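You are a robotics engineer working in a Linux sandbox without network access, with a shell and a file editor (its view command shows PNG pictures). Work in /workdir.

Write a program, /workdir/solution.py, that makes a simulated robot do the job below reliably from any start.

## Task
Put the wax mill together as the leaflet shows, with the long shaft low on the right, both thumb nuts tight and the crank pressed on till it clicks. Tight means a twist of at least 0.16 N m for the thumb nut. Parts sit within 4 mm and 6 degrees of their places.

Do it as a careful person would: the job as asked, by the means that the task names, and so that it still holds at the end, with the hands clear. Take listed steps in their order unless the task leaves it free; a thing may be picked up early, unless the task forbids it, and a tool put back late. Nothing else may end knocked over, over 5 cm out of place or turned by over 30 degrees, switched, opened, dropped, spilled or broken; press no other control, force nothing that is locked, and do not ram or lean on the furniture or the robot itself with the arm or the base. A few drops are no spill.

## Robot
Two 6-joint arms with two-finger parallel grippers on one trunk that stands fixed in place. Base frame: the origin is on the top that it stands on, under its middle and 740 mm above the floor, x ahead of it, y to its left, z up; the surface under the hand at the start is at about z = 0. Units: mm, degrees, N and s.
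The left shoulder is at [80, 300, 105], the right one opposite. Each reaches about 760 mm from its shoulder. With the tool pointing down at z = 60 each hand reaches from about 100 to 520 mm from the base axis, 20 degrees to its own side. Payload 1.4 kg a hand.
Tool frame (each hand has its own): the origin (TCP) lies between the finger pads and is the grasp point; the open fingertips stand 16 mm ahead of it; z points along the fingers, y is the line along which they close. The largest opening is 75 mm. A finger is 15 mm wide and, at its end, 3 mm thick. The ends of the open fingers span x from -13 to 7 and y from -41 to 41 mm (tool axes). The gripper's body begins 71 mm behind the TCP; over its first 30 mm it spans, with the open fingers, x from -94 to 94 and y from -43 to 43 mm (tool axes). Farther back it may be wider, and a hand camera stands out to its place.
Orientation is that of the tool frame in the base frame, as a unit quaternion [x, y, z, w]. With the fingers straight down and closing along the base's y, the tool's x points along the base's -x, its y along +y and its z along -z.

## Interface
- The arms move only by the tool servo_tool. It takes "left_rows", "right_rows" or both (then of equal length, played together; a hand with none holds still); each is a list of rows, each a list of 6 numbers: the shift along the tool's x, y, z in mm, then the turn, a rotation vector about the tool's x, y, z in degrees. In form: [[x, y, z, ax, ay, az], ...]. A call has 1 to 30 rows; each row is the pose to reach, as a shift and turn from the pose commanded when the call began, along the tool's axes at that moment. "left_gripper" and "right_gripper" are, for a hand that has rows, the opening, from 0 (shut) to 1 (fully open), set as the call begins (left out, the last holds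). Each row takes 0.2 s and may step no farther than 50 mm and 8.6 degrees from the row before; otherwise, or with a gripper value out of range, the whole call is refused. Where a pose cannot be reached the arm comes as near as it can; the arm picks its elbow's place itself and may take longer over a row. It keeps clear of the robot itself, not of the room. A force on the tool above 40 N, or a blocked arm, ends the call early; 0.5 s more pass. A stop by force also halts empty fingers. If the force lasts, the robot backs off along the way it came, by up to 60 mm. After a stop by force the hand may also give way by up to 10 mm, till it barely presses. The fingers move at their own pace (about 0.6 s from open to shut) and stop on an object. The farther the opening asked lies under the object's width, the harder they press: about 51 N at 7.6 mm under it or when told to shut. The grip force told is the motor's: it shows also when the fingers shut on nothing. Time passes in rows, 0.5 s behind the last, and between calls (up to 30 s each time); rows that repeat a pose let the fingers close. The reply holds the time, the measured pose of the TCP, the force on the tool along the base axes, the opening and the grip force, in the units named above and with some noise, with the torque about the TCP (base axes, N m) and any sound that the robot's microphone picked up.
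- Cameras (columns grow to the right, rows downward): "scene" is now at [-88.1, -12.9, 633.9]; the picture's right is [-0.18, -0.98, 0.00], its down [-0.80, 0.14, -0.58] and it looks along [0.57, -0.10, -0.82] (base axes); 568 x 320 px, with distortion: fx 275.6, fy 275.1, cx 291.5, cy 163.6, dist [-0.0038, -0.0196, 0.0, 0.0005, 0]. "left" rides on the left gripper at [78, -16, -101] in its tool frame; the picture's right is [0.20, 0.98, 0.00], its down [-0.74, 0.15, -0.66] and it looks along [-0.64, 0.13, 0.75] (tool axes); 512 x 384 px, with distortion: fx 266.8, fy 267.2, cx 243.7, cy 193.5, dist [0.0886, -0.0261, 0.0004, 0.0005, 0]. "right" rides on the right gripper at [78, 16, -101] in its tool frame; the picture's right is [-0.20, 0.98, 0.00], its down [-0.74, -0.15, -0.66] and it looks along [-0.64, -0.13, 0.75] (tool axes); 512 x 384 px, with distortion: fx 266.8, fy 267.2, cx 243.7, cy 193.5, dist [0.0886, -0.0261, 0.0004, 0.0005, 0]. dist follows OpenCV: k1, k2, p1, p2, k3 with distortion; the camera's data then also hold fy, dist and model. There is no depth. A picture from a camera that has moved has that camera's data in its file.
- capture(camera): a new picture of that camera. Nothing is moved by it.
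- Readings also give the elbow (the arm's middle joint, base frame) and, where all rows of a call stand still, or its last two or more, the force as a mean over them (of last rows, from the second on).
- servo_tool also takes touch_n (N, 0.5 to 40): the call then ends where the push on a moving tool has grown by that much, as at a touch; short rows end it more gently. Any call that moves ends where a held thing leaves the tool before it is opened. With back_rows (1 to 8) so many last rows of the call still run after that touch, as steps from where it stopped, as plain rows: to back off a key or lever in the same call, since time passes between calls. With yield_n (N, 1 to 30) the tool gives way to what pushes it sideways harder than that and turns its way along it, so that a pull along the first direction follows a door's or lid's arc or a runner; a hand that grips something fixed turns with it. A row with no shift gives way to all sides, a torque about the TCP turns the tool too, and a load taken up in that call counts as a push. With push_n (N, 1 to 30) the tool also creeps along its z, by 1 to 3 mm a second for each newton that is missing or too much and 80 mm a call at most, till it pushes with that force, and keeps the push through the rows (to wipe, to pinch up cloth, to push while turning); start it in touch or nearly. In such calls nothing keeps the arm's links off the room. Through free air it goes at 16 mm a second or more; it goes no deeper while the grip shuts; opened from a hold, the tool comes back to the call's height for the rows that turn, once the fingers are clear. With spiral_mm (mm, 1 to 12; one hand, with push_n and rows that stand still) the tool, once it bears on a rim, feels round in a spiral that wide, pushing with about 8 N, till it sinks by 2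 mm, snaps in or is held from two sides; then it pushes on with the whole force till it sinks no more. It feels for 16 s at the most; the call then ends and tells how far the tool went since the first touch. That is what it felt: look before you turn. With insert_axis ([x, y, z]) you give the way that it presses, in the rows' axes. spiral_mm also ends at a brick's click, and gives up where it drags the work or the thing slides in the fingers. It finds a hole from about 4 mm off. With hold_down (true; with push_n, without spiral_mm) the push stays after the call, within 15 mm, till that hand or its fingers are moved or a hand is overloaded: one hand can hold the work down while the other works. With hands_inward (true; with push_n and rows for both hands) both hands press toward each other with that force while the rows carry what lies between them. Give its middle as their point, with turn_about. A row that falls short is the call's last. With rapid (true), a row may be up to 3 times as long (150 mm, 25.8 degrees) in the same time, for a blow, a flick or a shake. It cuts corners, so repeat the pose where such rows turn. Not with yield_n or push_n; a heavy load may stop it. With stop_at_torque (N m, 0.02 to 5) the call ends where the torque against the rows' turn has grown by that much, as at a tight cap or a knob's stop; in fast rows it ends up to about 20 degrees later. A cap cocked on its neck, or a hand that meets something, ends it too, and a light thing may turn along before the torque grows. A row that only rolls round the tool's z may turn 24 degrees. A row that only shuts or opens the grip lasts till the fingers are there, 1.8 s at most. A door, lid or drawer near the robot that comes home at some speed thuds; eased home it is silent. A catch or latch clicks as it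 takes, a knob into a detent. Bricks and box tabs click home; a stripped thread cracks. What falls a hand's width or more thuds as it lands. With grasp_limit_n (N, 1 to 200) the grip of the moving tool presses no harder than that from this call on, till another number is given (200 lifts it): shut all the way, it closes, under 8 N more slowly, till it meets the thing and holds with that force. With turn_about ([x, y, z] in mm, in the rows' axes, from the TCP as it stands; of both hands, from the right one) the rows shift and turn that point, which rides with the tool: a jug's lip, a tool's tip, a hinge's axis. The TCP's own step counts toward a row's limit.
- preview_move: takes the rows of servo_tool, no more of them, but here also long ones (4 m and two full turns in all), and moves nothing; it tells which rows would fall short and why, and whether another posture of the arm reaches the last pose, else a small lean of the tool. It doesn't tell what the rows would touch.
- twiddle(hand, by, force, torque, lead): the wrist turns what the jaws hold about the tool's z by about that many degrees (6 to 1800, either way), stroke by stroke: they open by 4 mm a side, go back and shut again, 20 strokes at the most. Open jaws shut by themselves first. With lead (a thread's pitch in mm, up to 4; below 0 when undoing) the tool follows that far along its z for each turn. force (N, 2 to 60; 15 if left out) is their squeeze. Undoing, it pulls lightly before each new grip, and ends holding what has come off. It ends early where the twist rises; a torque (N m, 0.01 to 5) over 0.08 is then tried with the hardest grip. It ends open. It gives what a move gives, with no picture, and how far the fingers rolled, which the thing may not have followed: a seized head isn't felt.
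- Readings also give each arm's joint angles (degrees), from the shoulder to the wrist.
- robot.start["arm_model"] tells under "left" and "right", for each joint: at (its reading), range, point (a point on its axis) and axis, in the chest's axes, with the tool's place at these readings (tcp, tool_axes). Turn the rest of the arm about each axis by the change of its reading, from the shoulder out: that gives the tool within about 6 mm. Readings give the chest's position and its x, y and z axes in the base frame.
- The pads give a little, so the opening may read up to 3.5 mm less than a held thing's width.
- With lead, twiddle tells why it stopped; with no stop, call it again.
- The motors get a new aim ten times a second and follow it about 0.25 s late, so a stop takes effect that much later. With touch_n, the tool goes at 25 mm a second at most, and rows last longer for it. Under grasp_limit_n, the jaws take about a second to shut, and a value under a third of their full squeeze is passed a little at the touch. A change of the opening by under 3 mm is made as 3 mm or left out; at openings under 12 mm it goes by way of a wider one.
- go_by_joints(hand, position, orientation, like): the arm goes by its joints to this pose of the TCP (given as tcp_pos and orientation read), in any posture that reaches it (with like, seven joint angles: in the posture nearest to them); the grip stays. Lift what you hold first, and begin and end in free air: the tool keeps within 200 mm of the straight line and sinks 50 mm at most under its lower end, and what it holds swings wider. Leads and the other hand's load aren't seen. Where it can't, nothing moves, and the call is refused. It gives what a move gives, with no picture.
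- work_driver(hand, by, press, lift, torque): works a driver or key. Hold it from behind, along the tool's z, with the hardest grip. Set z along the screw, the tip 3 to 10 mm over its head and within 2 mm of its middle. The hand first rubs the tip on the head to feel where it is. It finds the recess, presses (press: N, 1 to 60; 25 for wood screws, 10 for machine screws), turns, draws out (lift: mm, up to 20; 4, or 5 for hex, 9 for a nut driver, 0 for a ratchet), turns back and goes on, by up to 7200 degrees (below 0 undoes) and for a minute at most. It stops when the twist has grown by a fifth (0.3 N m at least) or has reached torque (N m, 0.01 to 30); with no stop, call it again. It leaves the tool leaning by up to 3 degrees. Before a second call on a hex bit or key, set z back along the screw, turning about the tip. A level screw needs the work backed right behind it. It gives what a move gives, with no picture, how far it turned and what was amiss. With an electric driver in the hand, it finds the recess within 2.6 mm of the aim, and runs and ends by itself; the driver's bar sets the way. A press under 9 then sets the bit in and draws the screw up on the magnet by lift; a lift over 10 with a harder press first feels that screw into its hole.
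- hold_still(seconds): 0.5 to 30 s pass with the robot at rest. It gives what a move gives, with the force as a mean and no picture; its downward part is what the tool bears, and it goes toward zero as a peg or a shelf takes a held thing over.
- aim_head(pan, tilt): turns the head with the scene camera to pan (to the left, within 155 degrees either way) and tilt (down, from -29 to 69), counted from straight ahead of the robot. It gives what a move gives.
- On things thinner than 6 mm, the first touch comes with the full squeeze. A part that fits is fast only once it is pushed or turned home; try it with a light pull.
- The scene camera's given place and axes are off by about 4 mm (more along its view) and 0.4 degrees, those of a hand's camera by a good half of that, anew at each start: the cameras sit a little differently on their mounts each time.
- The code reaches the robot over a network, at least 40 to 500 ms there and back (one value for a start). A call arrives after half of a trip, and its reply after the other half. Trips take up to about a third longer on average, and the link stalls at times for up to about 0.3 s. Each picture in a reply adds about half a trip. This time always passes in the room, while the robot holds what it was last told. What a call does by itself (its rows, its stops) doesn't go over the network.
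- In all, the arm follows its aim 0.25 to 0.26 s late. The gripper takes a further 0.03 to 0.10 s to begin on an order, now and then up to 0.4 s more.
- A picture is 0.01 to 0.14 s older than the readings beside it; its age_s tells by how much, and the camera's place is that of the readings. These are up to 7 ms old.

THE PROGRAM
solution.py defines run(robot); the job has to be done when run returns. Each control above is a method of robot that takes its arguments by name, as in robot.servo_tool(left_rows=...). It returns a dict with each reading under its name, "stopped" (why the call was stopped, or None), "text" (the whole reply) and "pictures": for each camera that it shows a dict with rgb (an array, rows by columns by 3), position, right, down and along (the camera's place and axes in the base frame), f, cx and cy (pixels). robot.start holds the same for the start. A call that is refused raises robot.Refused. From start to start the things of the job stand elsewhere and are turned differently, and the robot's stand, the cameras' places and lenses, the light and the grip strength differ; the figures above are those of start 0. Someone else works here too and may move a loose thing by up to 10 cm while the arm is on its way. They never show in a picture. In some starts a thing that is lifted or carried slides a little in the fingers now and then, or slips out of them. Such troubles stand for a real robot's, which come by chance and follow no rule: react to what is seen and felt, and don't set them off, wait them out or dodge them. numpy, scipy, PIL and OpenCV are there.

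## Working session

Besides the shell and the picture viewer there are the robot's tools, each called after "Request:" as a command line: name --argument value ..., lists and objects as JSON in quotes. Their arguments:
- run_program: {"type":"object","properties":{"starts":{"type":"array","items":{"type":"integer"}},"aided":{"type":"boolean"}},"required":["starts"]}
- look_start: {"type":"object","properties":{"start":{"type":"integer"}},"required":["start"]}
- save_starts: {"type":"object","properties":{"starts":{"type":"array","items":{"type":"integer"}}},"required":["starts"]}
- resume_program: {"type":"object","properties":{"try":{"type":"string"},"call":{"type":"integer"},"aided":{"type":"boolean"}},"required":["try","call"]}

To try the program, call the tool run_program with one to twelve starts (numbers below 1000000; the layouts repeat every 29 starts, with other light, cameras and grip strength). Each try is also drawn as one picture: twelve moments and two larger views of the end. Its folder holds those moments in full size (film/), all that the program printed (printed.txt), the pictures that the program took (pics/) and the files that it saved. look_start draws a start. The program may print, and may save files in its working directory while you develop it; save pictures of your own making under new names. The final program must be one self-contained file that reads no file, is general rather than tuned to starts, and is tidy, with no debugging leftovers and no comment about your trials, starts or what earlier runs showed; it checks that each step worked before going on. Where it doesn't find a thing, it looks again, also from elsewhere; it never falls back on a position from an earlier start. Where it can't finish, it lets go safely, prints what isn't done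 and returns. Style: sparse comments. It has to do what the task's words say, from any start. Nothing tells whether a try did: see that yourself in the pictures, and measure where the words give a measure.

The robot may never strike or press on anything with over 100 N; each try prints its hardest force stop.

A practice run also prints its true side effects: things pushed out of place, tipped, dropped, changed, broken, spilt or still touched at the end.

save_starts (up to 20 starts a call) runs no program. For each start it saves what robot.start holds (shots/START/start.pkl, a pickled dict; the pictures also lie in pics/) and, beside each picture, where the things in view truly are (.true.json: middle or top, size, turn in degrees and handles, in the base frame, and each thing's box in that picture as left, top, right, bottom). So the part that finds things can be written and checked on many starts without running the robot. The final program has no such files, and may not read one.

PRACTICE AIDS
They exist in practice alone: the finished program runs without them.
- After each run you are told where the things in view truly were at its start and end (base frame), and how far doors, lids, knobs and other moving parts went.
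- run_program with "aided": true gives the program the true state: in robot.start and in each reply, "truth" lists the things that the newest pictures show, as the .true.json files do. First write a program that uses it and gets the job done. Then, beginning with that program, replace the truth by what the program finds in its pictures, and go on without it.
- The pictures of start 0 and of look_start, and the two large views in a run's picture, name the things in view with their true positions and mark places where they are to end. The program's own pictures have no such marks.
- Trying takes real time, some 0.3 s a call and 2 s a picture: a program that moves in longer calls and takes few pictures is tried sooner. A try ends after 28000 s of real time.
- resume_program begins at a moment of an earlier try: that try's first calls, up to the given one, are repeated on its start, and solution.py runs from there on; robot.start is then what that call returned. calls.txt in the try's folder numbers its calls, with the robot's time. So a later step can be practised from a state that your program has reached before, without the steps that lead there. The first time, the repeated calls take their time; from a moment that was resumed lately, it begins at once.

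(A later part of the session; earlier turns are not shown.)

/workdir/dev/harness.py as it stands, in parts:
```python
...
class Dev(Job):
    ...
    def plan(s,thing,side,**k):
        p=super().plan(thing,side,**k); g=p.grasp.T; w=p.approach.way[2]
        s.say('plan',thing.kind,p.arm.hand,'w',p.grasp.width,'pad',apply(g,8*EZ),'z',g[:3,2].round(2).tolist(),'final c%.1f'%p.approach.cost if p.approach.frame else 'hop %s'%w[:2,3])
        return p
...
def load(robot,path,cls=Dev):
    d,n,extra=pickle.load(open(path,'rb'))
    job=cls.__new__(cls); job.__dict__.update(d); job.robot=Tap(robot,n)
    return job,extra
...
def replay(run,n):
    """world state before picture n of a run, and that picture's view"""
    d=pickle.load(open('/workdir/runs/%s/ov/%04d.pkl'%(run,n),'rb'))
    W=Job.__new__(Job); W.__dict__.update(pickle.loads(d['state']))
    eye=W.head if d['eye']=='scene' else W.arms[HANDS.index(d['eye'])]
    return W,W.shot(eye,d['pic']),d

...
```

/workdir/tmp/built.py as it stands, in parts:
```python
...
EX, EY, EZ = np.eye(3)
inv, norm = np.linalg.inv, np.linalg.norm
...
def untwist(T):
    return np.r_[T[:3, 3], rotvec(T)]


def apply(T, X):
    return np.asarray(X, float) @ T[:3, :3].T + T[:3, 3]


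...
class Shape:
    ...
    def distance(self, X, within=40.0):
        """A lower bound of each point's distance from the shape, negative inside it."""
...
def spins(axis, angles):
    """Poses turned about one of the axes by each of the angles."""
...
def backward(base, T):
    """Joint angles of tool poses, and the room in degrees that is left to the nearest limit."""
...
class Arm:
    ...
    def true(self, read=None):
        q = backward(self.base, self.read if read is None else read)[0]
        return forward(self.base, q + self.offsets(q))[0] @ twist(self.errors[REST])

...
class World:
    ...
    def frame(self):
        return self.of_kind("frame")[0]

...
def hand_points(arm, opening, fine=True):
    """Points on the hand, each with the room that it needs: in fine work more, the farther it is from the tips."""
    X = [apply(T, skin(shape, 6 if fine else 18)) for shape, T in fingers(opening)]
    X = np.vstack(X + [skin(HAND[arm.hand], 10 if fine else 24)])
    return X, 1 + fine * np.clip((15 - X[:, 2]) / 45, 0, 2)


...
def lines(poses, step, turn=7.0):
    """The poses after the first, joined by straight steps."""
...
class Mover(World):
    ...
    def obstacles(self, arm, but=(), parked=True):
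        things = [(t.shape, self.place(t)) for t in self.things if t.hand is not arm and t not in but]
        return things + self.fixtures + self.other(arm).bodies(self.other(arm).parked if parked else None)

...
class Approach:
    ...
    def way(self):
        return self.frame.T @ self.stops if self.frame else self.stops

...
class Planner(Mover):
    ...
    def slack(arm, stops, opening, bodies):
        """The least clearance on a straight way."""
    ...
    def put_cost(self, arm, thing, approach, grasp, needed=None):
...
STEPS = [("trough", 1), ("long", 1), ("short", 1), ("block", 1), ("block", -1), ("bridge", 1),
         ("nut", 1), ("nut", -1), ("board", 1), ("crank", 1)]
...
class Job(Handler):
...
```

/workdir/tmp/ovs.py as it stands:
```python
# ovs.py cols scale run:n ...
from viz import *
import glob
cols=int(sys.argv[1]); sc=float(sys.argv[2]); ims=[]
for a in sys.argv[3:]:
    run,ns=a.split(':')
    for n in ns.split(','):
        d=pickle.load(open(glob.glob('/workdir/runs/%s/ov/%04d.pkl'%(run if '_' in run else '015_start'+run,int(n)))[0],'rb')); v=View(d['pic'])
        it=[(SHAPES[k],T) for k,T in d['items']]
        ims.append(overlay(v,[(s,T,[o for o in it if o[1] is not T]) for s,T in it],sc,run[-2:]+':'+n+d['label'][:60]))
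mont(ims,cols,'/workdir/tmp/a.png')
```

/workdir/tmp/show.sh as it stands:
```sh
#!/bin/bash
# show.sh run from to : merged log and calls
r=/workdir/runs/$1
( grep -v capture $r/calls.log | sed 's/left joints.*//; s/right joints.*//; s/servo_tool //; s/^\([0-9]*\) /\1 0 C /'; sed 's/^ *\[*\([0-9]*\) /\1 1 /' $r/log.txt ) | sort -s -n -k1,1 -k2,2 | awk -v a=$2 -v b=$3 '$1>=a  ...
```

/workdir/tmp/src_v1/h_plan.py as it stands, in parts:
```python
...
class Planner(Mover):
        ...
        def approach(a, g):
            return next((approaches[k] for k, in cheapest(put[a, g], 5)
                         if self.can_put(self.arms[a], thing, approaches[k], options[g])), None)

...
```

```bash
cd /workdir && cat runs/023_start19/printed.txt | head -60; grep -n "TROUBLE\|STEP\|plan \|add " runs/023_start19/log.txt | cut -c1-170
```

```text
  ! 147 stopped in row 2 (left hand): the force on the tool passed its limit at 40 N (the readings are from after the 
  ! 153 the left tool went since the first touch: [-3.4, 3.8, -0.9] stopped in row 1 (left hand): the force on the too
[414 767s] stroke h180.3 firm 0.33 angle 91 M -0.21 g40 True
[419 775s] stroke h180.0 firm 0.33 angle 1 M -0.03 g41 True
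[522 1011s] stroke h180.0 firm 0.33 angle 15 M -0.22 g38 True
[525 1016s] stroke h180.1 firm 0.33 angle 15 M -0.24 g38 True
[528 1019s] TROUBLE no grasp was found for the board ['fetch', 'pick', 'plan', 'plan']
[528 1019s] TROUBLE no grasp was found for the board ['fetch', 'pick', 'plan', 'plan']
[528 1019s] TROUBLE no grasp was found for the board ['fetch', 'pick', 'plan', 'plan']
[540 1047s] TROUBLE no grasp was found for the board ['fetch', 'pick', 'plan', 'plan']
[540 1047s] TROUBLE no grasp was found for the board ['fetch', 'pick', 'plan', 'plan']
[540 1047s] TROUBLE no grasp was found for the board ['fetch', 'pick', 'plan', 'plan']
[540 1047s] TROUBLE no grasp was found for the board ['fetch', 'pick', 'plan', 'plan']
  ! 556 stopped in row 28 (left hand): the held thing left the tool; the commanded pose is now the measured one
[556 1092s] TROUBLE the board slipped out of the fingers ['travel', 'run_free', 'play', 'call']
  ! 658 heard: snap
[691 1309s] hung 90 -> -3
[692 1315s] end 09:57 11:35 cpu 402
2:[4 7s] add frame [352.2   8.5] 0 up [-0.  0.  1.] True
4:[4 7s] add trough [521.  252.9] 165 up [ 0. -0.  1.] True
6:[4 7s] add bridge [ 474.9 -268.1] -176 up [0. 0. 1.] True
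8:[4 7s] add board [572.4  73.9] 173 up [ 0. -0.  1.] True
10:[4 7s] add rack [316.5 299. ] 0 up [0. 0. 1.] True
12:[4 7s] add crank [ 263.9 -119.7] -18 up [-0.  0.  1.] True
14:[4 7s] add block [ 286.4 -287.3] 164 up [-0.  0.  1.] True
16:[4 7s] add block [229.4  -9.3] 122 up [0. 0. 1.] True
18:[4 7s] add nut [ 363.7 -317.6] 0 up [0. 0. 1.] True
20:[4 7s] add nut [ 391.4 -515.4] 0 up [-0.  0.  1.] True
34:[17 53s] STEP ('trough', 1)
35:[17 53s] plan trough left w 3 pad [-27.5   0.   37. ] z [0.0, 0.34, -0.94] hop [130.  70.]
40:[26 79s] plan trough left w 3 pad [-27.6   0.   36.3] z [-0.0, 0.34, -0.94] hop [130.  70.]
45:[32 100s] plan trough left w 3 pad [-27.5   4.   37. ] z [0.0, -0.42, -0.91] final c3.1
53:[40 113s] plan trough left w 3 pad [-27.4   3.8  36.6] z [-0.0, -0.43, -0.9] final c3.1
91:[67 158s] STEP ('long', 1)
92:[67 158s] plan long left w 44 pad [ 0.  0. -4.] z [0.0, -0.34, -0.94] final c0.0
100:[76 176s] plan long left w 44 pad [ 0.   0.2 -3.8] z [-0.0, -0.34, -0.94] final c0.0
218:[163 299s] STEP ('short', 1)
219:[163 299s] plan short left w 44 pad [ 0.  0. -4.] z [0.0, 0.34, -0.94] final c0.0
227:[172 317s] plan short left w 44 pad [-0.1  1.  -5.1] z [0.0, 0.34, -0.94] final c0.0
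261:[196 355s] STEP ('block', 1)
262:[196 355s] plan block left w 27 pad [ 0.  0. 25.] z [0.57, 0.0, -0.82] final c0.0
270:[205 372s] plan block left w 27 pad [ 0.3  0.2 23.6] z [0.57, 0.01, -0.82] final c0.0
308:[232 410s] STEP ('block', -1)
309:[232 410s] plan block right w 27 pad [ 0.  0. 25.] z [0.5, 0.0, -0.87] final c0.0
314:[241 428s] plan block right w 27 pad [ 0.1  0.  24. ] z [0.5, 0.0, -0.87] final c0.0
356:[271 468s] STEP ('bridge', 1)
357:[271 468s] plan bridge right w 59 pad [ 0.  0. 20.] z [0.71, 0.0, -0.71] final c0.0
362:[280 484s] plan bridge right w 59 pad [ 1.3  0.2 21.5] z [0.71, 0.01, -0.71] final c0.0
400:[307 520s] STEP ('nut', 1)
401:[307 520s] plan nut right w 30 pad [ 0.   0.  14.5] z [0.34, 0.0, -0.94] hop [ 305. -280.]
406:[316 538s] plan nut right w 30 pad [-0.2  0.1 14.6] z [0.34, 0.0, -0.94] hop [ 305. -280.]
411:[322 547s] plan nut left w 30 pad [ 0.   0.  14.5] z [0.71, 0.0, -0.71] final c0.0
416:[331 561s] plan nut left w 30 pad [-0.  -0.1 12.6] z [0.71, 0.01, -0.7] final c0.0
505:[422 779s] STEP ('nut', -1)
506:[422 779s] plan nut right w 30 pad [ 0.   0.  14.5] z [0.71, 0.0, -0.71] final c0.0
511:[431 793s] plan nut right w 30 pad [ 0.1  0.  15.2] z [0.71, 0.0, -0.7] final c0.0
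609:[528 1019s] STEP ('board', 1)
610:[528 1019s] TROUBLE no grasp was found for the board ['fetch', 'pick', 'plan', 'plan']
611:[528 1019s] TROUBLE no grasp was found for the board ['fetch', 'pick', 'plan', 'plan']
612:[528 1019s] TROUBLE no grasp was found for the board ['fetch', 'pick', 'plan', 'plan']
614:[532 1033s] add crank [ 268.4 -120.2] -18 up [ 0. -0.  1.] True
616:[540 1047s] add board [572.3  70.5] 174 up [-0. -0.  1.] True
617:[540 1047s] TROUBLE no grasp was found for the board ['fetch', 'pick', 'plan', 'plan']
618:[540 1047s] TROUBLE no grasp was found for the board ['fetch', 'pick', 'plan', 'plan']
619:[540 1047s] TROUBLE no grasp was found for the board ['fetch', 'pick', 'plan', 'plan']
620:[540 1047s] TROUBLE no grasp was found for the board ['fetch', 'pick', 'plan', 'plan']
622:[543 1060s] add crank [ 268.5 -120. ] -19 up [ 0. -0.  1.] True
624:[547 1066s] add board [568.1  78.7] -4 up [0. 0. 1.] True
625:[547 1066s] plan board left w 48 pad [ 0.  0. 12.] z [0.09, -0.57, -0.81] hop [165.  70.]
632:[555 1082s] plan board left w 48 pad [-0.5  0.  12.8] z [0.08, -0.56, -0.82] hop [165.  70.]
634:[556 1092s] TROUBLE the board slipped out of the fingers ['travel', 'run_free', 'play', 'call']
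636:[559 1098s] add board [237.3 143.8] 142 up [ 0. -0.  1.] True
637:[559 1098s] plan board right w 48 pad [ 0. 32. 11.] z [0.0, 0.34, -0.94] final c6.3
640:[561 1106s] plan board right w 48 pad [ 0. 40. 11.] z [0.0, 0.34, -0.94] final c6.3
648:[569 1119s] plan board right w 48 pad [-0.2 41.6 11.8] z [0.0, 0.35, -0.94] final c6.3
685:[593 1156s] STEP ('crank', 1)
686:[593 1156s] plan crank right w 26 pad [ 57.7 -42.    0. ] z [0.0, 0.71, -0.71] final c3.3
694:[602 1179s] plan crank right w 26 pad [ 57.7 -42.4  -0.9] z [0.01, 0.71, -0.71] final c3.0
```

```bash
cd /workdir && bash tmp/show.sh 023_start19 100 175 "frame sh\|track" | head -90
```

```text
101  216s] held long at [ -0.3 0.3 166.4] miss [-0. 0. -0.3] TRUE [ -1. -14. 166.] yaw 0.0 tilt 90 err [1.2 0.3 0.4]
102  C 219.5 left_rows=5 | [351.5, 9.1, 137.8] F[-1.2, -0.4, -4.6] M[0.07, 0.04, -0.01] o43.4 g52
104  220s] held long at [ 0.4 -0.1 137.1] miss [ 0.5 0. -0. ] TRUE [ 0. -14. 137.] yaw 0.0 tilt 90 err [ 0.9 -0.1 0. ]
105  C 224.0 left_rows=6 | [351.9, 7.8, 107.7] F[-3.7, -0.6, -3.6] M[0.13, -0.01, 0.1] o43.4 g52
107  224s] held long at [ 0.5 -1.1 107. ] miss [ 0.3 -0. 0. ] TRUE [ 0. -15. 107.] yaw 0.0 tilt 90 err [ 0.9 -0.2 -0.1]
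108  C 228.6 left_rows=6 | [352.0, 7.6, 92.9] F[-12.0, 7.0, 7.7] M[-1.09, 0.55, -1.1] o43.4 g52
110  229s] held long at [ 0.5 -1.3 93.8] miss [-0.4 0. 0.1] TRUE [ 0. -15. 94.] yaw 0.0 tilt 90 err [ 0.9 -0.5 -0.1]
111  C 232.2 left_rows=2 | [352.0, 7.8, 92.0] F[-12.0, 6.8, 7.8] M[-1.0, 0.58, -0.85] o43.4 g52
113  232s] held long at [ 0.5 -0.9 92.9] miss [-1.3 0. 0.1] TRUE [ 0. -15. 93.] yaw -1.0 tilt 89 err [ 0.9 -0.1 0.3]
114  C 235.8 left_rows=2 | [352.1, 8.6, 92.0] F[-18.8, 15.3, 6.1] M[-2.04, -0.77, -1.78] o43.4 g52
116  236s] held long at [ 0.3 -0.3 93.1] miss [-0.9 0. 0.1] TRUE [ 0. -15. 93.] yaw -1.0 tilt 89 err [0.7 0.6 0.4]
117  C 239.0 left_rows=2 | [351.8, 9.3, 92.2] F[-21.3, 21.0, 10.4] M[-3.09, -0.6, -2.86] o43.4 g51
119  239s] held long at [-0. 0.5 93.9] miss [-0.4 0. 0.4] TRUE [ 0. -14. 94.] yaw 0.0 tilt 89 err [0.5 0.4 0. ]
120  C 245.8 left_rows=19 | [351.8, 8.1, 177.5] F[0.3, -0.4, -6.3] M[-0.01, 0.02, -0.04] o43.4 g52
122  246s] held long at [ 1.4 -0.7 176.4] miss [ 0.2 0. -0.1] TRUE [ 1. -15. 176.] yaw 0.0 tilt 90 err [0.9 0.3 0.3]
123  C 248.6 left_rows=1 | [351.0, 9.6, 179.7] F[0.1, -2.7, -5.1] M[0.05, 0.06, 0.02] o43.4 g52
125  249s] held long at [ 0.8 0.6 178.6] miss [-0.2 0. -0.1] TRUE [ 0. -13. 178.] yaw 0.0 tilt 90 err [ 1.3 -0.4 0.6]
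126  C 251.4 left_rows=1 | [349.6, 9.1, 178.2] F[1.7, -3.3, -2.9] M[0.04, 0.13, 0.01] o43.4 g52
128  251s] held long at [ -0.5 0.3 177.3] miss [ 0.2 -0. 0.2] TRUE [ -1. -14. 177.] yaw 0.0 tilt 90 err [1.1 0.3 0.3]
129  C 254.8 left_rows=4 | [349.8, 9.1, 172.2] F[0.0, -0.5, -5.0] M[0.06, 0.03, 0.0] o43.4 g52
131  255s] held long at [ -0.6 -0.1 171.3] miss [-0. 0. 0.2] TRUE [ -1. -14. 171.] yaw 0.0 tilt 90 err [ 1. -0.1 0.3]
132  C 258.2 left_rows=3 | [350.6, 8.9, 166.7] F[0.1, 0.3, -4.2] M[0.05, 0.03, -0.01] o43.4 g52
134  258s] held long at [ -0.6 -0.5 166. ] miss [ 0.2 0. -0.2] TRUE [ -1. -15. 166.] yaw 0.0 tilt 90 err [ 0.9 0.5 -0.1]
135  C 262.6 left_rows=6 | [351.8, 9.3, 137.1] F[-0.9, -0.6, -4.2] M[0.01, 0.02, 0.05] o43.4 g52
137  263s] held long at [ 0.8 0.1 136.7] miss [ 0.2 0. -0.1] TRUE [ 0. -14. 137.] yaw 0.0 tilt 90 err [ 1.2 0.1 -0.3]
138  C 266.8 left_rows=6 | [352.1, 7.8, 106.8] F[-3.9, -1.2, -2.3] M[0.07, 0.02, 0.07] o43.4 g52
140  267s] held long at [ 0.8 -1.3 106.2] miss [-0. 0. -0.1] TRUE [ 0. -15. 106.] yaw 0.0 tilt 90 err [ 1.2 -0.3 0.2]
141  C 271.2 left_rows=6 | [352.2, 7.8, 92.7] F[-11.3, 9.9, 8.1] M[-1.19, 0.59, -1.13] o43.4 g52
143  271s] held long at [ 0.8 -1. 93.8] miss [-1.3 0. -0.1] TRUE [ 0. -15. 94.] yaw -1.0 tilt 89 err [ 1.2 -0.1 0.2]
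144  C 274.9 left_rows=2 | [352.2, 8.5, 93.1] F[-17.0, 14.8, 9.5] M[-2.02, -0.06, -1.94] o43.4 g52
146  275s] held long at [ 0.4 -0.3 94.6] miss [-1.3 0. 0.1] TRUE [ 0. -15. 95.] yaw -1.0 tilt 88 err [ 0.8 0.6 -0. ]
147  C 278.6 left_rows=2 | [350.4, 8.8, 94.3] F[-1.5, 4.5, 0.9] M[-0.37, -0.07, -0.51] o43.4 g52 stopped in row 2 (left hand): the force on the tool passed its limit at 40 N (the readings ar
149  279s] held long at [-0.5 0.2 95.4] miss [-1. 0. 0.3] TRUE [ 0. -14. 95.] yaw -1.0 tilt 89 err [-0.1 0. 0.6]
150  C 283.0 left_rows=5 | [351.1, 8.6, 91.8] F[-15.9, 15.7, 14.1] M[-2.23, -0.34, -2.16] o43.4 g53
152  283s] held long at [-0.1 -0.3 94.6] miss [-2.5 0. 0.5] TRUE [ 0. -14. 95.] yaw -2.0 tilt 87 err [ 0.4 -0.3 0.2]
153  C 287.8 left_rows=1 push_n=8 spiral_mm=4 insert_axis=[ 0.2 -0.8 0.6] | [346.9, 11.6, 92.8] F[-1.4, 4.5, 0.7] M[-0.44, -0.03, -0.48] o43.4 g52 the left tool went since the first touch: [
155  288s] held long at [-1.2 1. 91.6] miss [-0.7 0. 0.5] TRUE [ 0. -14. 92.] yaw -1.0 tilt 89 err [-0.8 0.9 -0.2]
156  C 291.6 left_rows=3 | [347.6, 12.3, 92.5] F[-14.0, 22.7, 0.9] M[-3.83, -2.86, -4.14] o43.4 g52
158  292s] held long at [-0.7 1.1 91.5] miss [-0.7 0. 0.2] TRUE [ 0. -14. 92.] yaw -1.0 tilt 89 err [-0.3 1. -0.3]
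159  C 295.2 left_rows=1 | [347.4, 12.3, 93.0] F[-8.1, 12.0, -0.6] M[-2.08, -1.82, -2.38] o43.4 g52
160  C 297.1 left_rows=1 left_gripper=0.69 | [348.0, 12.0, 96.1] F[-1.8, 2.7, 2.3] M[-0.2, 0.08, -0.12] o52.1 g0
161  C 299.3 left_rows=8 | [348.7, 10.3, 197.2] F[-1.2, 2.2, -2.6] M[-0.08, 0.0, -0.01] o52.5 g0
163  299s] check long [True, True] [-0.1 0.8 0.1 0.3 0. -0. ] TRUE [ 0. -14. 90.] yaw -180.0 tilt 90 err [0.2 0.6 0. ]
163  299s] miss long [-0.1 0.8 0.1 0.3 0. -0. ]
163  299s] CHECKPOINT 2
163  299s] STEP ('short', 1)
163  299s] plan short left w 44 pad [ 0. 0. -4.] z [0.0, 0.34, -0.94] final c0.0
164  C 306.2 right_rows=18 | [270.0, -364.9, 311.0] F[0.5, 1.0, 2.3] M[-0.08, 0.07, 0.01] o74.9 g0
165  C 309.7 left_rows=13 left_gripper=0.91 | [354.9, 316.7, 84.4] F[2.9, 1.5, 1.4] M[0.09, 0.04, 0.05] o68.2 g0
167  C 312.5 left_rows=4 | [357.0, 295.8, 35.7] F[0.6, -0.7, 0.7] M[0.03, 0.03, -0.05] o68.2 g0
169  C 314.4 left_rows=1 | [356.9, 293.0, 32.6] F[2.5, 0.8, 0.4] M[0.0, 0.02, -0.1] o68.2 g0
170  C 316.1 left_rows=1 grasp_limit_n=200 left_gripper=0.0 | [356.9, 292.2, 32.2] F[0.8, 0.0, 0.6] M[0.01, 0.03, -0.01] o43.4 g52
171  C 317.4 left_rows=3 | [357.3, 291.7, 60.9] F[-1.4, 0.8, -8.0] M[-0.04, 0.0, -0.02] o43.4 g52
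172  317s] held short at [ 10.3 289.8 58.5] miss [ 0.1 -0. 0.1] TRUE [ 10. 290. 58.] yaw 177.0 tilt 90 err [-2. -0. -0.]
172  317s] plan short left w 44 pad [-0.1 1. -5.1] z [0.0, 0.34, -0.94] final c0.0
172  317s] route short low len 604 high 274 max 198 minx 220 t 0.2
173  C 325.8 left_rows=30 | [343.4, 10.9, 201.7] F[-4.0, 4.8, -10.7] M[-0.03, -0.03, -0.02] o43.4 g52
174  C 329.5 right_rows=13 right_gripper=1.0 | [173.1, -18.5, 201.8] F[0.6, -0.4, 1.9] M[-0.05, 0.04, 0.05] o74.9 g0
174  330s] watch True right [-297.1 -48.4 268.1] [0.88, 0.23, -0.42]
```

```bash
cd /workdir && cat tmp/near.py | head -40; ./py tmp/near.py 023_start19:116,143; ./py tmp/ovs.py 2 1.3 023_start19:115,116,118,119
```

```text
from harness import *
import sys
def nearest(W,arm,k=3):
    X,room=hand_points(arm,arm.opening); tool=arm.true(); q=arm.joints(); links=forward(arm.base,q)[1]
    P=np.r_[X,apply(inv(tool)@links[1],skin(LINKS[1],20)),apply(inv(tool)@links[2],skin(LINKS[2],15))]; Y=apply(tool,P); out=[]
    for t in W.things:
        if t.hand is arm: continue
        d=t.shape.distance(apply(inv(W.place(t)),Y)); left=np.ones(len(d),bool)
        for _ in range(k):
            i=np.argmin(np.where(left,d,99))
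            if left[i] and d[i]<15: out.append('%s %.1f tool%s mill%s'%(t.kind,d[i],P[i].round(),apply(inv(W.frame.T),Y[i]).round()))
            left&=norm(P-P[i],axis=1)>30
    return out
if __name__=='__main__':
  for a in sys.argv[1:]:
    run,ns=a.split(':')
    for n in ns.split(','):
        W,v,d=replay(run,int(n))
        arm=([a for a in W.arms if a.load] or [v.eye])[0]
        print(n,arm.hand,arm.force,arm.torque,*nearest(W,arm),sep='\n     ')
116
     left
     [-18.8  15.3   6.1]
     [-2.  -0.8 -1.8]
     frame 1.0 tool[-80.  25. -51.] mill[-40. -61. 160.]
     frame 2.8 tool[-80. -46. -51.] mill[-85. -62. 105.]
     frame 14.2 tool[-92.  47. -68.] mill[-42. -68. 189.]
     trough 14.3 tool[ -5. -25.   9.] mill[-12.  -5.  71.]
143
     left
     [-11.3   9.9   8.1]
     [-1.2  0.6 -1.1]
     frame 0.0 tool[-80.  25. -51.] mill[-39. -62. 159.]
     frame 2.2 tool[-80. -46. -51.] mill[-84. -63. 104.]
     frame 13.8 tool[-92.  47. -68.] mill[-41. -69. 189.]
     trough 14.5 tool[ -4. -25.   7.] mill[-13.  -4.  72.]
```

View /workdir/tmp/a.png

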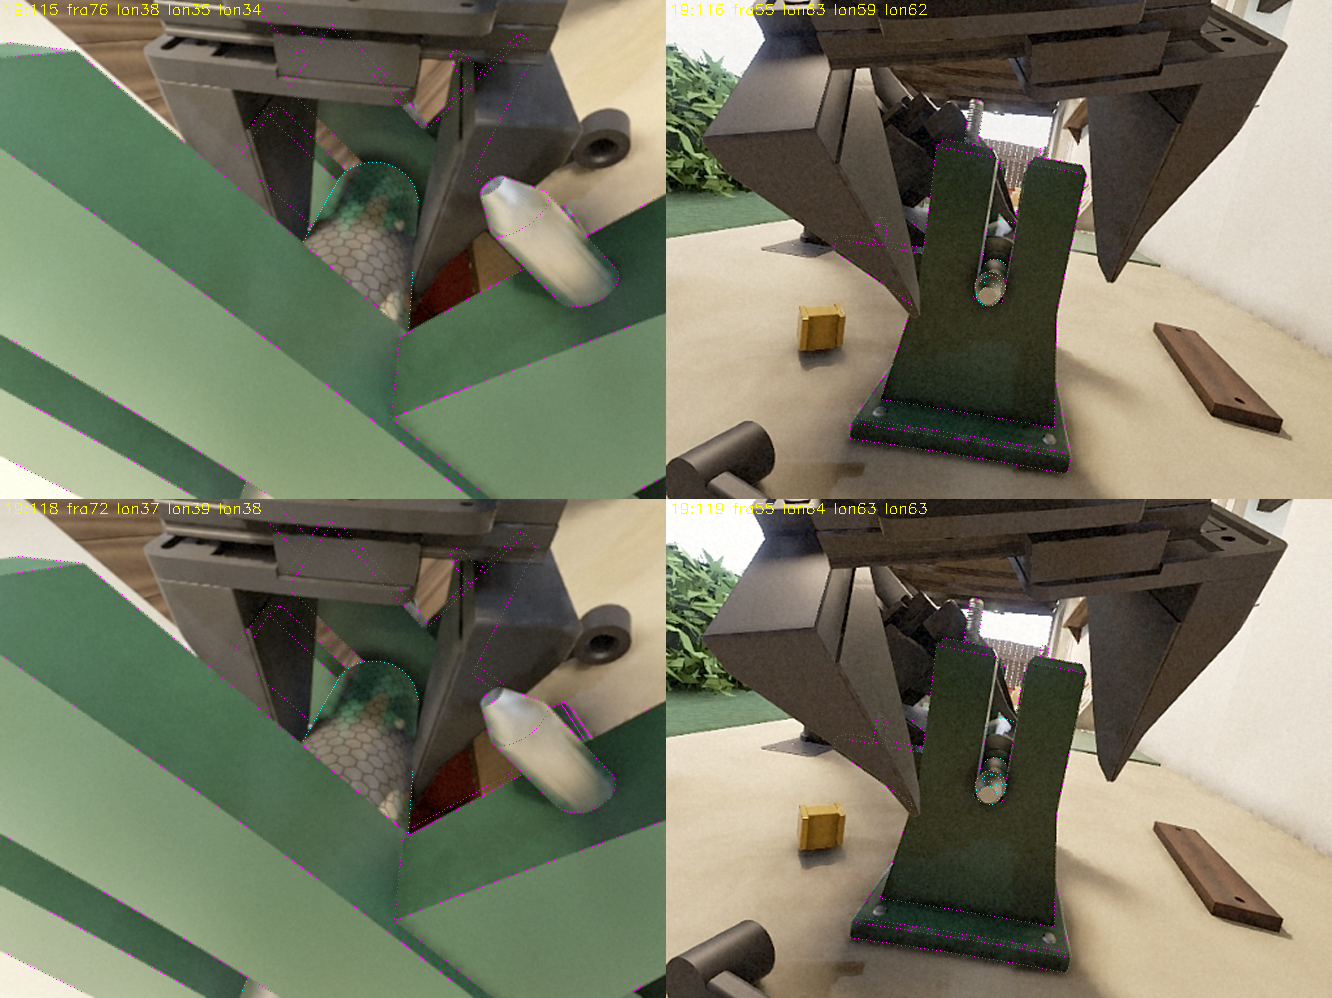

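```bash
cd /workdir && cat > tmp/t1.py <<'E'
from harness import *
from near import nearest
W,v,d=replay('023_start19',110)
arm=W.arms[0]; t=arm.load; ap=t.plan.approach
tools=ap.way@inv(t.T)
F=inv(W.frame.T)
print(F@tools[2]); print(F@arm.true()); print(untwist(inv(tools[2])@arm.true()))
print('slack',W.slack(arm,tools,t.grasp.width,W.obstacles(arm,[t])), W.put_cost(arm,t,ap,dataclasses.replace(t.grasp,T=inv(t.T))))
print('slack nominal',W.slack(arm,ap.way@t.grasp.T,t.grasp.width,W.obstacles(arm,[t])))
print(untwist(t.T@t.grasp.T))
X,room=hand_points(arm,44)
for T in lines([tools[1],tools[2]],5)[-6:]:
    dd=W.frame.shape.distance(apply(F@T,X)); i=dd.argmin(); print(dd[i],X[i],apply(F@T,X[i]),room[i])
E
./py tmp/t1.py; grep -h "plan long\|plan short" runs/023_*/log.txt | cut -d']' -f2- | head -60
```

```text
[[ 0.2  0.6  0.7 -2.8]
 [ 1.  -0.  -0.3  2.9]
 [-0.2  0.8 -0.6 92.5]
 [ 0.   0.   0.   1. ]]
[[ 0.2  0.6  0.7 -2.1]
 [ 1.   0.  -0.3  1.7]
 [-0.2  0.8 -0.6 95.1]
 [ 0.   0.   0.   1. ]]
[-1.4  2.4 -0.7  0.1 -0.2 -0.4]
slack 0.14174482674776645 26.400000000000002
slack nominal 2.2441966018946746
[-0.1 -0.2  0.3  0.2 -4.9 -0.2]
7.445671926950194 [-80.   42.  -50.8] [-29.7 -61.2 193.6] 2.4611111111111112
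4.836796774035273 [-86.4  42.4 -52.1] [-31.7 -67.1 190.9] 2.49
3.224176988067377 [-86.8  46.8 -53.2] [-29.9 -67.2 190.2] 2.5166666666666666
3.2241769880674234 [-86.8  46.8 -53.2] [-29.9 -67.2 185.4] 2.5166666666666666
1.2199372842194975 [-80.   25.4 -50.8] [-40.3 -61.2 161.5] 2.4611111111111112
0.3529446186020948 [-86.4  31.9 -52. ] [-38.4 -67.  163.5] 2.49
 plan long left w 44 pad [ 0.  0. -4.] z [0.0, -0.34, -0.94] final c0.0
 plan long left w 44 pad [-0.1  0.5 -3.2] z [-0.0, -0.34, -0.94] final c0.0
 plan short left w 44 pad [ 0.  0. -4.] z [0.0, 0.34, -0.94] final c0.0
 plan short left w 44 pad [ 0.1 -0.6 -4.5] z [-0.0, 0.34, -0.94] final c0.0
 plan long left w 44 pad [ 0.  0. -4.] z [0.0, 0.17, -0.98] hop [410.  370.8]
 plan long left w 44 pad [-0.1 -0.9 -3.7] z [0.0, 0.17, -0.99] hop [410.  370.8]
 plan long left w 44 pad [ 0.  0. -4.] z [0.0, -0.34, -0.94] final c0.0
 plan long left w 44 pad [ 0.1  0.2 -4.5] z [0.0, -0.34, -0.94] final c0.0
 plan short left w 44 pad [ 0.  0. -4.] z [0.0, 0.34, -0.94] final c0.0
 plan short left w 44 pad [-0.1  0.1 -5.1] z [0.0, 0.34, -0.94] final c0.0
 plan long right w 44 pad [ 0.  0. -4.] z [0.0, 0.42, -0.91] final c0.0
 plan long right w 44 pad [ 0.1  1.1 -4.9] z [-0.0, 0.41, -0.91] final c0.0
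 plan short left w 44 pad [ 0.  0. -4.] z [0.0, 0.34, -0.94] final c0.0
 plan short left w 44 pad [ 0.   0.4 -4.6] z [-0.0, 0.34, -0.94] final c0.0
 plan long left w 44 pad [ 0.  0. -4.] z [0.0, -0.34, -0.94] final c0.0
 plan long left w 44 pad [ 0.   0.2 -3.8] z [-0.0, -0.34, -0.94] final c0.0
 plan short left w 44 pad [ 0.  0. -4.] z [0.0, 0.34, -0.94] final c0.0
 plan short left w 44 pad [-0.1  1.  -5.1] z [0.0, 0.34, -0.94] final c0.0
 plan long right w 44 pad [ 0.  0. -4.] z [0.0, 0.42, -0.91] final c0.0
 plan long right w 44 pad [ 0.1  1.2 -3.9] z [0.01, 0.42, -0.91] final c0.0
 plan short left w 44 pad [ 0.  0. -4.] z [0.0, 0.34, -0.94] final c0.0
 plan short left w 44 pad [-0.1 -0.5 -3.3] z [-0.0, 0.33, -0.94] final c0.0
 plan long left w 44 pad [ 0. 12. -4.] z [0.0, -0.26, -0.97] final c0.0
 plan long left w 44 pad [ 0.  12.1 -4.5] z [0.0, -0.26, -0.96] final c0.0
 plan short left w 44 pad [ 0.  0. -4.] z [0.0, 0.34, -0.94] final c0.0
 plan short left w 44 pad [-0.1  0.9 -4.1] z [-0.0, 0.34, -0.94] final c0.0
 plan long left w 44 pad [ 0.  0. -4.] z [0.0, 0.34, -0.94] hop [410.  335.8]
 plan long left w 44 pad [-0.2  0.1 -4.8] z [-0.0, 0.34, -0.94] hop [410.  335.8]
 plan long left w 44 pad [ 0.  0. -4.] z [0.0, -0.34, -0.94] final c0.0
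 plan long left w 44 pad [ 0.1  0.  -4.2] z [0.0, -0.34, -0.94] final c0.0
 plan short left w 44 pad [ 0.  0. -4.] z [0.0, 0.34, -0.94] final c0.0
 plan short left w 44 pad [-0.1 -0.1 -5. ] z [-0.0, 0.33, -0.94] final c0.0
 plan long left w 44 pad [ 0.  0. -4.] z [0.0, -0.34, -0.94] final c0.0
 plan long left w 44 pad [-0.   0.2 -4.6] z [-0.0, -0.34, -0.94] final c0.0
 plan short left w 44 pad [ 0.  0. -4.] z [0.0, 0.34, -0.94] final c0.0
 plan short left w 44 pad [-0.1  0.2 -4.8] z [-0.0, 0.34, -0.94] final c0.0
 plan long left w 44 pad [ 0. 18. -4.] z [0.0, -0.17, -0.98] final c0.0
 plan long left w 44 pad [-0.1 18.7 -3.4] z [0.0, -0.17, -0.99] final c0.0
 plan short left w 44 pad [ 0.  0. -4.] z [0.0, 0.34, -0.94] final c0.0
 plan short left w 44 pad [ 0.  -0.5 -4.3] z [-0.0, 0.34, -0.94] final c0.0
 plan long left w 44 pad [ 0. 12. -4.] z [0.0, -0.26, -0.97] final c0.0
 plan long left w 44 pad [-0.1 12.2 -5.5] z [0.0, -0.26, -0.97] final c0.0
 plan short left w 44 pad [ 0.  0. -4.] z [0.0, 0.34, -0.94] final c0.0
 plan short left w 44 pad [ 0.1  1.2 -5.5] z [-0.0, 0.34, -0.94] final c0.0
 plan long right w 44 pad [ 0.  0. -4.] z [0.0, 0.42, -0.91] final c0.0
 plan long right w 44 pad [ 0.2  0.1 -4.9] z [0.01, 0.42, -0.91] final c0.0
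 plan short left w 44 pad [ 0.  0. -4.] z [0.0, 0.34, -0.94] final c0.0
 plan short left w 44 pad [ 0.1 -0.6 -4.7] z [-0.0, 0.34, -0.94] final c0.0
 plan long left w 44 pad [ 0.  0. -4.] z [0.0, -0.34, -0.94] final c0.0
 plan long left w 44 pad [-0.1 -0.1 -3.9] z [-0.0, -0.34, -0.94] final c0.0
 plan long left w 44 pad [ 0.1  0.7 -3.9] z [0.0, -0.17, -0.99] hop [200.  -90.8]
 plan long right w 44 pad [ 0.  0. -4.] z [0.0, 0.34, -0.94] final c0.0
 plan long right w 44 pad [ 0.  0. -4.] z [0.0, 0.34, -0.94] final c0.0
 plan long right w 44 pad [ 0.2  0.8 -4.4] z [0.0, 0.34, -0.94] final c0.0
 plan short left w 44 pad [ 0.  0. -4.] z [0.0, 0.34, -0.94] final c0.0
 plan short left w 44 pad [ 0.   1.9 -4.5] z [-0.0, 0.35, -0.94] final c0.0
```

```bash
cd /workdir && cat > tmp/t1.py <<'E'
from harness import *
for r in sorted(glob.glob('runs/023_*')):
    out=[]
    for k,s in STEPS:
        d,n,ex=pickle.load(open(f'{r}/ck_at_{k}{s}.pkl','rb'))
        W=Job.__new__(Job); W.__dict__.update(d); t=ex['thing']; ap=ex['approach']; arm=t.hand
        # thing in extra is pickled together with d
        B=W.obstacles(arm,[t]); tools=ap.way@inv(t.T)
        out.append('%s %.1f/%.1f'%(k[:3],W.slack(arm,tools,t.grasp.width,B),W.slack(arm,ap.way@t.grasp.T,t.grasp.width,B)))
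    print(r[9:].ljust(8),*out)
E
./py tmp/t1.py; bash tmp/show.sh 023_start19 74 98 "frame sh" | head -50; grep -B6 "has slid" runs/023_*/log.txt | grep "track\|held\|TROUBLE" | cut -c10-190 | head -50
```

```text
start1   tro 2.3/2.4 lon 0.8/2.2 sho 2.4/2.9 blo 3.3/3.3 blo 3.3/3.3 bri 3.3/3.3 nut 3.3/3.3 nut 3.3/3.3 boa 2.9/2.0 cra 3.3/3.3
start12  tro 1.5/2.4 lon 2.4/2.4 sho 3.3/3.3 blo 3.3/3.3 blo 3.3/3.3 bri 3.3/3.3 nut 3.3/3.3 nut 1.9/2.3 boa 2.7/3.3 cra 3.3/3.3
start17  tro 1.8/1.9 lon 3.0/3.3 sho 2.6/3.1 blo 1.5/2.1 blo 3.3/3.3 bri 3.3/3.3 nut 3.3/3.3 nut 3.2/3.3 boa 3.2/3.3 cra 3.3/3.3
start19  tro 1.6/2.4 lon 0.1/2.2 sho 3.3/3.3 blo 3.3/3.3 blo 3.3/3.3 bri 3.3/3.3 nut 3.3/3.3 nut 3.3/3.3 boa 3.3/3.3 cra 3.3/3.3
start35  tro 2.0/2.4 lon 3.1/3.3 sho 3.3/3.3 blo 3.3/3.3 blo 3.3/2.9 bri 3.3/3.3 nut 3.3/3.3 nut 3.3/3.3 boa 3.3/3.3 cra 3.3/3.3
start39  tro 2.1/2.6 lon 3.3/3.3 sho 3.1/3.3 blo 3.3/3.3 blo 3.3/3.3 bri 3.3/3.3 nut 3.3/3.3 nut 3.3/3.3 boa 3.2/3.2 cra 3.3/3.3
start40  tro 2.3/2.4 lon 2.4/2.4 sho 3.3/3.3 blo 3.3/3.3 blo 3.3/3.3 bri 3.3/3.3 nut 3.3/3.3 nut 3.3/3.3 boa 3.3/3.1 cra 3.3/3.3
start42  tro 2.4/2.4 lon 0.5/2.2 sho 2.4/3.1 blo 3.0/3.3 blo 3.3/3.3 bri 3.3/3.3 nut 3.3/3.3 nut 3.3/3.3 boa 2.0/1.9 cra 3.3/3.3
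start43  tro 2.1/2.2 lon 2.3/2.1 sho 3.3/3.3 blo 3.3/3.3 blo 3.3/3.3 bri 3.2/3.3 nut 3.3/3.3 nut 3.3/3.3 boa 3.3/3.3 cra 3.3/3.3
start44  tro 2.2/2.4 lon 3.3/3.3 sho 3.3/3.3 blo 3.3/3.3 blo 3.3/3.3 bri 3.3/3.3 nut 3.3/3.3 nut 3.3/3.3 boa 2.7/2.6 cra 3.3/3.3
start45  tro 2.3/2.4 lon 3.1/3.3 sho 3.3/3.3 blo 3.0/3.3 blo 3.3/3.3 bri 3.3/3.3 nut 3.3/3.3 nut 2.0/2.5 boa 3.3/3.2 cra 3.2/3.3
start8   tro 0.5/2.6 lon 3.2/3.3 sho 3.3/3.3 blo 3.3/3.3 blo 3.3/3.3 bri 3.3/3.3 nut 3.3/3.3 nut 3.3/3.3 boa 3.3/3.3 cra 3.3/3.3
74  C 174.9 left_rows=1 grasp_limit_n=200 left_gripper=0.0 | [267.2, 293.9, 34.0] F[-2.3, -0.9, 0.8] M[0.03, -0.05, 0.06] o43.4 g52
75  C 176.2 left_rows=3 | [266.9, 294.4, 62.1] F[2.7, 0.9, -6.1] M[0.02, 0.02, 0.04] o43.4 g52
76  track long [True] l:58/58/59 moved [-0. -0.1 0.3 0.1 -0.1 -0.2]
76  176s] held long at [-80.2 290.2 58. ] miss [ 0.2 0. -0.3] TRUE [-80. 276. 58.] yaw 158.0 tilt 90 err [-2.2 -0.6 -0.3]
76  176s] plan long left w 44 pad [ 0. 0.2 -3.8] z [-0.0, -0.34, -0.94] final c0.0
76  176s] route long low len 568 high 264 max 187 minx 213 t 0.2
77  C 184.1 left_rows=28 | [342.7, 10.7, 193.6] F[-1.1, 3.2, -8.4] M[0.02, -0.02, 0.06] o43.4 g52
78  C 189.6 right_rows=18 right_gripper=1.0 | [361.6, -144.9, 112.4] F[-4.5, -0.8, -2.0] M[-0.03, -0.02, -0.04] o74.9 g0
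78  190s] watch True right [ 10. -266.4 147. ] [0.01, 0.98, -0.18]
80  track long [True, True] l:40/61/61 r:44/70/71 moved [-0.1 0. 0.4 -5.1 0.1 0.5]
80  190s] held long at [ -9.6 0.6 193.1] miss [-1.7 0. -4.3] TRUE [-10. -14. 193.] yaw -6.0 tilt 88 err [0. 0.6 0.6]
81  C 193.7 left_rows=2 | [352.0, 8.8, 205.3] F[-1.1, 3.1, -7.9] M[-0.07, 0.05, -0.06] o43.4 g51
83  track long [True, True] l:57/58/58 r:62/65/69 moved [-0. -0. -0.1 0.1 0.1 -0. ]
83  194s] held long at [ 1.1 -0.2 205.2] miss [-0.1 0. -0.3] TRUE [ 1. -14. 205.] yaw 0.0 tilt 90 err [ 0.6 -0.1 0.2]
84  C 197.6 left_rows=3 | [352.4, 8.9, 177.6] F[0.0, 0.1, -4.5] M[0.1, 0.07, 0.01] o43.4 g52
86  track long [True, True] l:61/60/60 r:79/80/79 moved [ 0. -0. -0.3 0.2 0. -0. ]
86  198s] held long at [ 1.5 -0.3 177.1] miss [ 0.1 0. -0.2] TRUE [ 1. -15. 177.] yaw 0.0 tilt 90 err [1.1 0.7 0. ]
87  C 201.2 left_rows=1 | [351.4, 8.3, 177.6] F[0.8, 0.3, -3.6] M[0.01, 0.06, 0.0] o43.4 g52
89  track long [True, True] l:60/60/60 r:79/79/79 moved [ 0. -0. -0.2 0.1 0. 0. ]
89  201s] held long at [ 1.3 -0.5 176.7] miss [-0.1 0. 0.3] TRUE [ 1. -14. 177.] yaw 0.0 tilt 90 err [ 1. -0.5 -0.3]
90  C 204.5 left_rows=1 | [350.4, 8.7, 176.3] F[0.9, -1.3, -6.7] M[0.03, 0.0, 0.0] o43.4 g52
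92  track long [True, True] l:60/59/59 r:74/74/74 moved [ 0. -0.1 -0. 0. -0. 0. ]
92  204s] held long at [ 0.3 -0.3 175.2] miss [ 0. -0. 0.3] TRUE [ 0. -14. 175.] yaw 0.0 tilt 90 err [ 1. -0.3 0.2]
93  C 208.0 left_rows=1 | [350.4, 8.8, 177.9] F[-0.1, -1.1, -6.0] M[0.0, -0.01, 0.05] o43.4 g52
95  track long [True, True] l:59/59/60 r:78/78/77 moved [-0. 0. 0.1 -0. 0. -0.1]
95  208s] held long at [ -0.2 -0.4 176.9] miss [-0.1 0. -0. ] TRUE [ -1. -15. 177.] yaw 0.0 tilt 90 err [ 1.3 0.6 -0. ]
95  208s] CHECKPOINT at_long1
96  C 211.6 left_rows=4 | [350.1, 9.6, 172.8] F[0.3, -0.6, -4.3] M[0.07, 0.02, 0.02] o43.4 g52
98  track long [True, True] l:59/59/59 r:77/77/77 moved [-0. 0. -0. 0. 0. 0.]
98  212s] held long at [ -0.8 0.1 172.1] miss [-0.1 0. 0. ] TRUE [ -1. -14. 172.] yaw 0.0 tilt 90 err [0.8 0.1 0.2]
start1/log.txt-    302 track nut [True, True] r:37/40/41 l:60/57/52 moved [ 1.  -0.1  0.1 -0.1 -4.3  0.1]
start1/log.txt-[302 515s] held nut at [ 23.8  69.4 206.8] miss [ 3.  -0.4  0. ] TRUE [ 23.  69. 215.] yaw 75.0 tilt 2 err [ 2.5 -0.1  0.1]
start1/log.txt:[302 515s] TROUBLE the nut has slid in the fingers ['bring', 'bring', 'align']
start12/log.txt-    331 track bridge [True, True] r:23/65/66 l:37/79/77 moved [ 0.1  1.6  0.2  4.4 -0.3  0. ]
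start12/log.txt-[331 663s] held bridge at [ -1.7   1.2 180.6] miss [ 5.6 -0.7  1.3] TRUE [ -2.   0. 194.] yaw 92.0 tilt 6 err [ 1.2 -0.1  0.4]
start12/log.txt-    334 track bridge [True, True] r:72/74/74 l:85/86/86 moved [-0.   1.  -0.1  2.7  0.2 -0.1]
start12/log.txt-[334 668s] held bridge at [  0.   -0.9 185.4] miss [ 2.6  0.5 -0.2] TRUE [ -1.  -1. 199.] yaw 90.0 tilt 3 err [ 2.3 -0.4  0.2]
start12/log.txt:[334 668s] TROUBLE the bridge has slid in the fingers ['set_in', 'insert', 'align']
start12/log.txt-    354 track bridge [True, True] l:5/74/73 r:13/81/81 moved [  0.   -0.8 -13.8  -1.2   0.4  -0. ]
start12/log.txt-[354 718s] held bridge at [ -0.8   1.5 187. ] miss [ 0.1 -0.2  0.6] TRUE [ -1.   1. 201.] yaw -89.0 tilt 0 err [ 1.3  0.6 -0.1]
start12/log.txt:[354 718s] TROUBLE the bridge has slid in the fingers ['bring', 'bring', 'align']
start44/log.txt-    402 track nut [True, True] r:42/43/42 l:56/56/57 moved [-0.2  0.1  0.3 -0.1 -0.6 -0. ]
start44/log.txt-[402 788s] held nut at [-25.  -69.1 191.2] miss [ 0.7  0.2 -0. ] TRUE [-25. -70. 200.] yaw -80.0 tilt 1 err [ 1.2  0.5 -0.2]
start44/log.txt:[402 788s] TROUBLE the nut has slid in the fingers ['start_nut', 'align']
start8/log.txt-    84 track long [True, True] l:35/62/61 r:22/65/63 moved [ -0.1  -0.   -0.2 -10.3   0.2  -0.3]
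start8/log.txt-[84 211s] held long at [-15.4  -2.5 190.5] miss [-4.6  0.  -9.3] TRUE [-18. -17. 191.] yaw -14.0 tilt 85 err [0.5 0.8 0.7]
start8/log.txt:[84 211s] TROUBLE the long has slid in the fingers ['bring', 'bring', 'align']
```

```bash
cd /workdir && cat > tmp/t1.py <<'E'
from harness import *
for r,k in (('19','long'),('1','long'),('42','long'),('8','trough')):
    d,n,ex=pickle.load(open(f'runs/023_start{r}/ck_at_{k}1.pkl','rb'))
    W=Job.__new__(Job); W.__dict__.update(d); t=ex['thing']; ap=ex['approach']; arm=t.hand
    B=W.obstacles(arm,[t]); t0=time.time()
    p=W.plan(t,1); tools=p.approach.way@inv(t.T)
    print(r,k,bool(p.approach.frame),W.slack(arm,tools,t.grasp.width,B),untwist(inv(ap.way[2])@p.approach.way[2]),time.time()-t0)
    print([round(W.slack(arm,ap.way@spins(1,a)@inv(t.T),t.grasp.width,B),1) for a in range(-30,31,5)])
for r,n in (('1',302),('44',402),('12',334),('8',84)):
    W,v,d=replay('023_start'+r,n+1) if os.path.exists(f'runs/023_start{r}/ov/{n+1:04d}.pkl') else replay('023_start'+r,n)
    arm=[a for a in W.arms if a.load][0]; t=arm.load; ap=t.plan.approach; tools=ap.way@inv(t.T)
    B=W.obstacles(arm,[t])
    print(r,t.kind,'slid',norm(apply(t.T @ t.grasp.T, 8 * EZ) - 8 * EZ),untwist(t.T@t.grasp.T),'slack',W.slack(arm,tools,t.grasp.width,B),'room',backward(arm.base,tools)[1],backward(arm.base,ap.way@t.grasp.T)[1])
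    print(backward(arm.base,tools)[0])
E
./py tmp/t1.py
```

```text
19 long True 0.12065253270736614 [ 0. -0. -0.  0.  0.  0.] 1.330599308013916
[np.float64(-1.2), np.float64(-0.9), np.float64(-0.6), np.float64(-0.5), np.float64(-0.6), np.float64(-0.4), np.float64(0.1), np.float64(-0.7), np.float64(-0.1), np.float64(-0.4), np.float64(-0.8), np.float64(0.5), np.float64(0.2)]
1 long True 0.8243656299802203 [ 0. -0.  0.  0.  0.  0.] 0.5128788948059082
[np.float64(-0.8), np.float64(-0.6), np.float64(-0.6), np.float64(-0.5), np.float64(0.1), np.float64(0.3), np.float64(0.8), np.float64(-1.4), np.float64(-0.5), np.float64(-0.7), np.float64(-1.0), np.float64(1.0), np.float64(0.7)]
42 long True 0.8854508387322041 [ 0. -0.  0. -0. 30.  0.] 0.6157262325286865
[np.float64(-0.9), np.float64(-0.5), np.float64(-0.3), np.float64(-0.3), np.float64(-0.3), np.float64(-0.0), np.float64(0.5), np.float64(-1.3), np.float64(-0.7), np.float64(-0.6), np.float64(-1.2), np.float64(0.9), np.float64(0.9)]
8 trough True 0.7986212569399486 [ 0.4  0.   2.  -0.  -4.   0. ] 1.078474760055542
[np.float64(3.0), np.float64(3.3), np.float64(3.3), np.float64(3.3), np.float64(3.3), np.float64(1.3), np.float64(0.5), np.float64(0.4), np.float64(-0.6), np.float64(-2.7), np.float64(-2.0), np.float64(-1.4), np.float64(-0.7)]
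1 nut slid 1.492279091050762 [ 0.3 -0.2  1.4 -0.1  0.6  0.1] slack 3.2478063095577188 room [ 7.5 16.1 19.1 44.8 15.6] [ 5.8 14.8 17.9 43.8 15.2]
[[ 40.4  34.3  41.3  76.6 -37.6 -49.1]
 [ 40.4  31.4  49.9  70.8 -37.6 -49.1]
 [ 40.4  30.6  52.8  68.7 -37.6 -49.1]
 [ 50.3  14.6  78.6  41.3   0.9   0.7]
 [ 59.9  32.6  49.4  71.8  38.6  51.3]]
44 nut slid 1.2722348431257318 [ 2.1 -0.2 -0.8 -0.2 -8.8  0.2] slack 0.4480553006749659 room [ 2.3  7.2  9.  19.1  1.9] [12.5 16.7 18.4 32.5  9.5]
[[ 42.4  21.5  54.5  85.7 -19.1 -44.9]
 [ 42.4  19.3  61.5  80.8 -19.1 -44.9]
 [ 42.4  18.6  64.1  79.  -19.1 -44.9]
 [ 47.   13.5  71.7  68.9   3.    5.9]
 [ 50.9  22.6  58.   86.1  22.6  57.8]]
12 bridge slid 1.7375272687356798 [-0.7  0.4  0.1  0.8 -7.  -0.4] slack 0.29417421823884915 room [ 1.6 11.4 18.2] [21.8 26.  31.1]
[[ 55.   35.   35.3  82.2 -19.2 -30.2]
 [ 55.   31.4  45.1  76.  -19.2 -30.2]
 [ 55.   28.6  54.2  69.8 -19.2 -30.2]]
8 long slid 0.15608554017505016 [ 0.1  0.1  0.  -0.   0.  -0.1] slack 2.286444497187415 room [53.1 53.1 40.2] [53.1 53.1 40.2]
[[-55.3  -9.6 113.2  27.5 -22.9  55.2]
 [-55.3  -9.3 119.3  21.1 -22.9  55.2]
 [-55.3  -3.3 134.8  -0.4 -23.   55.2]]
```

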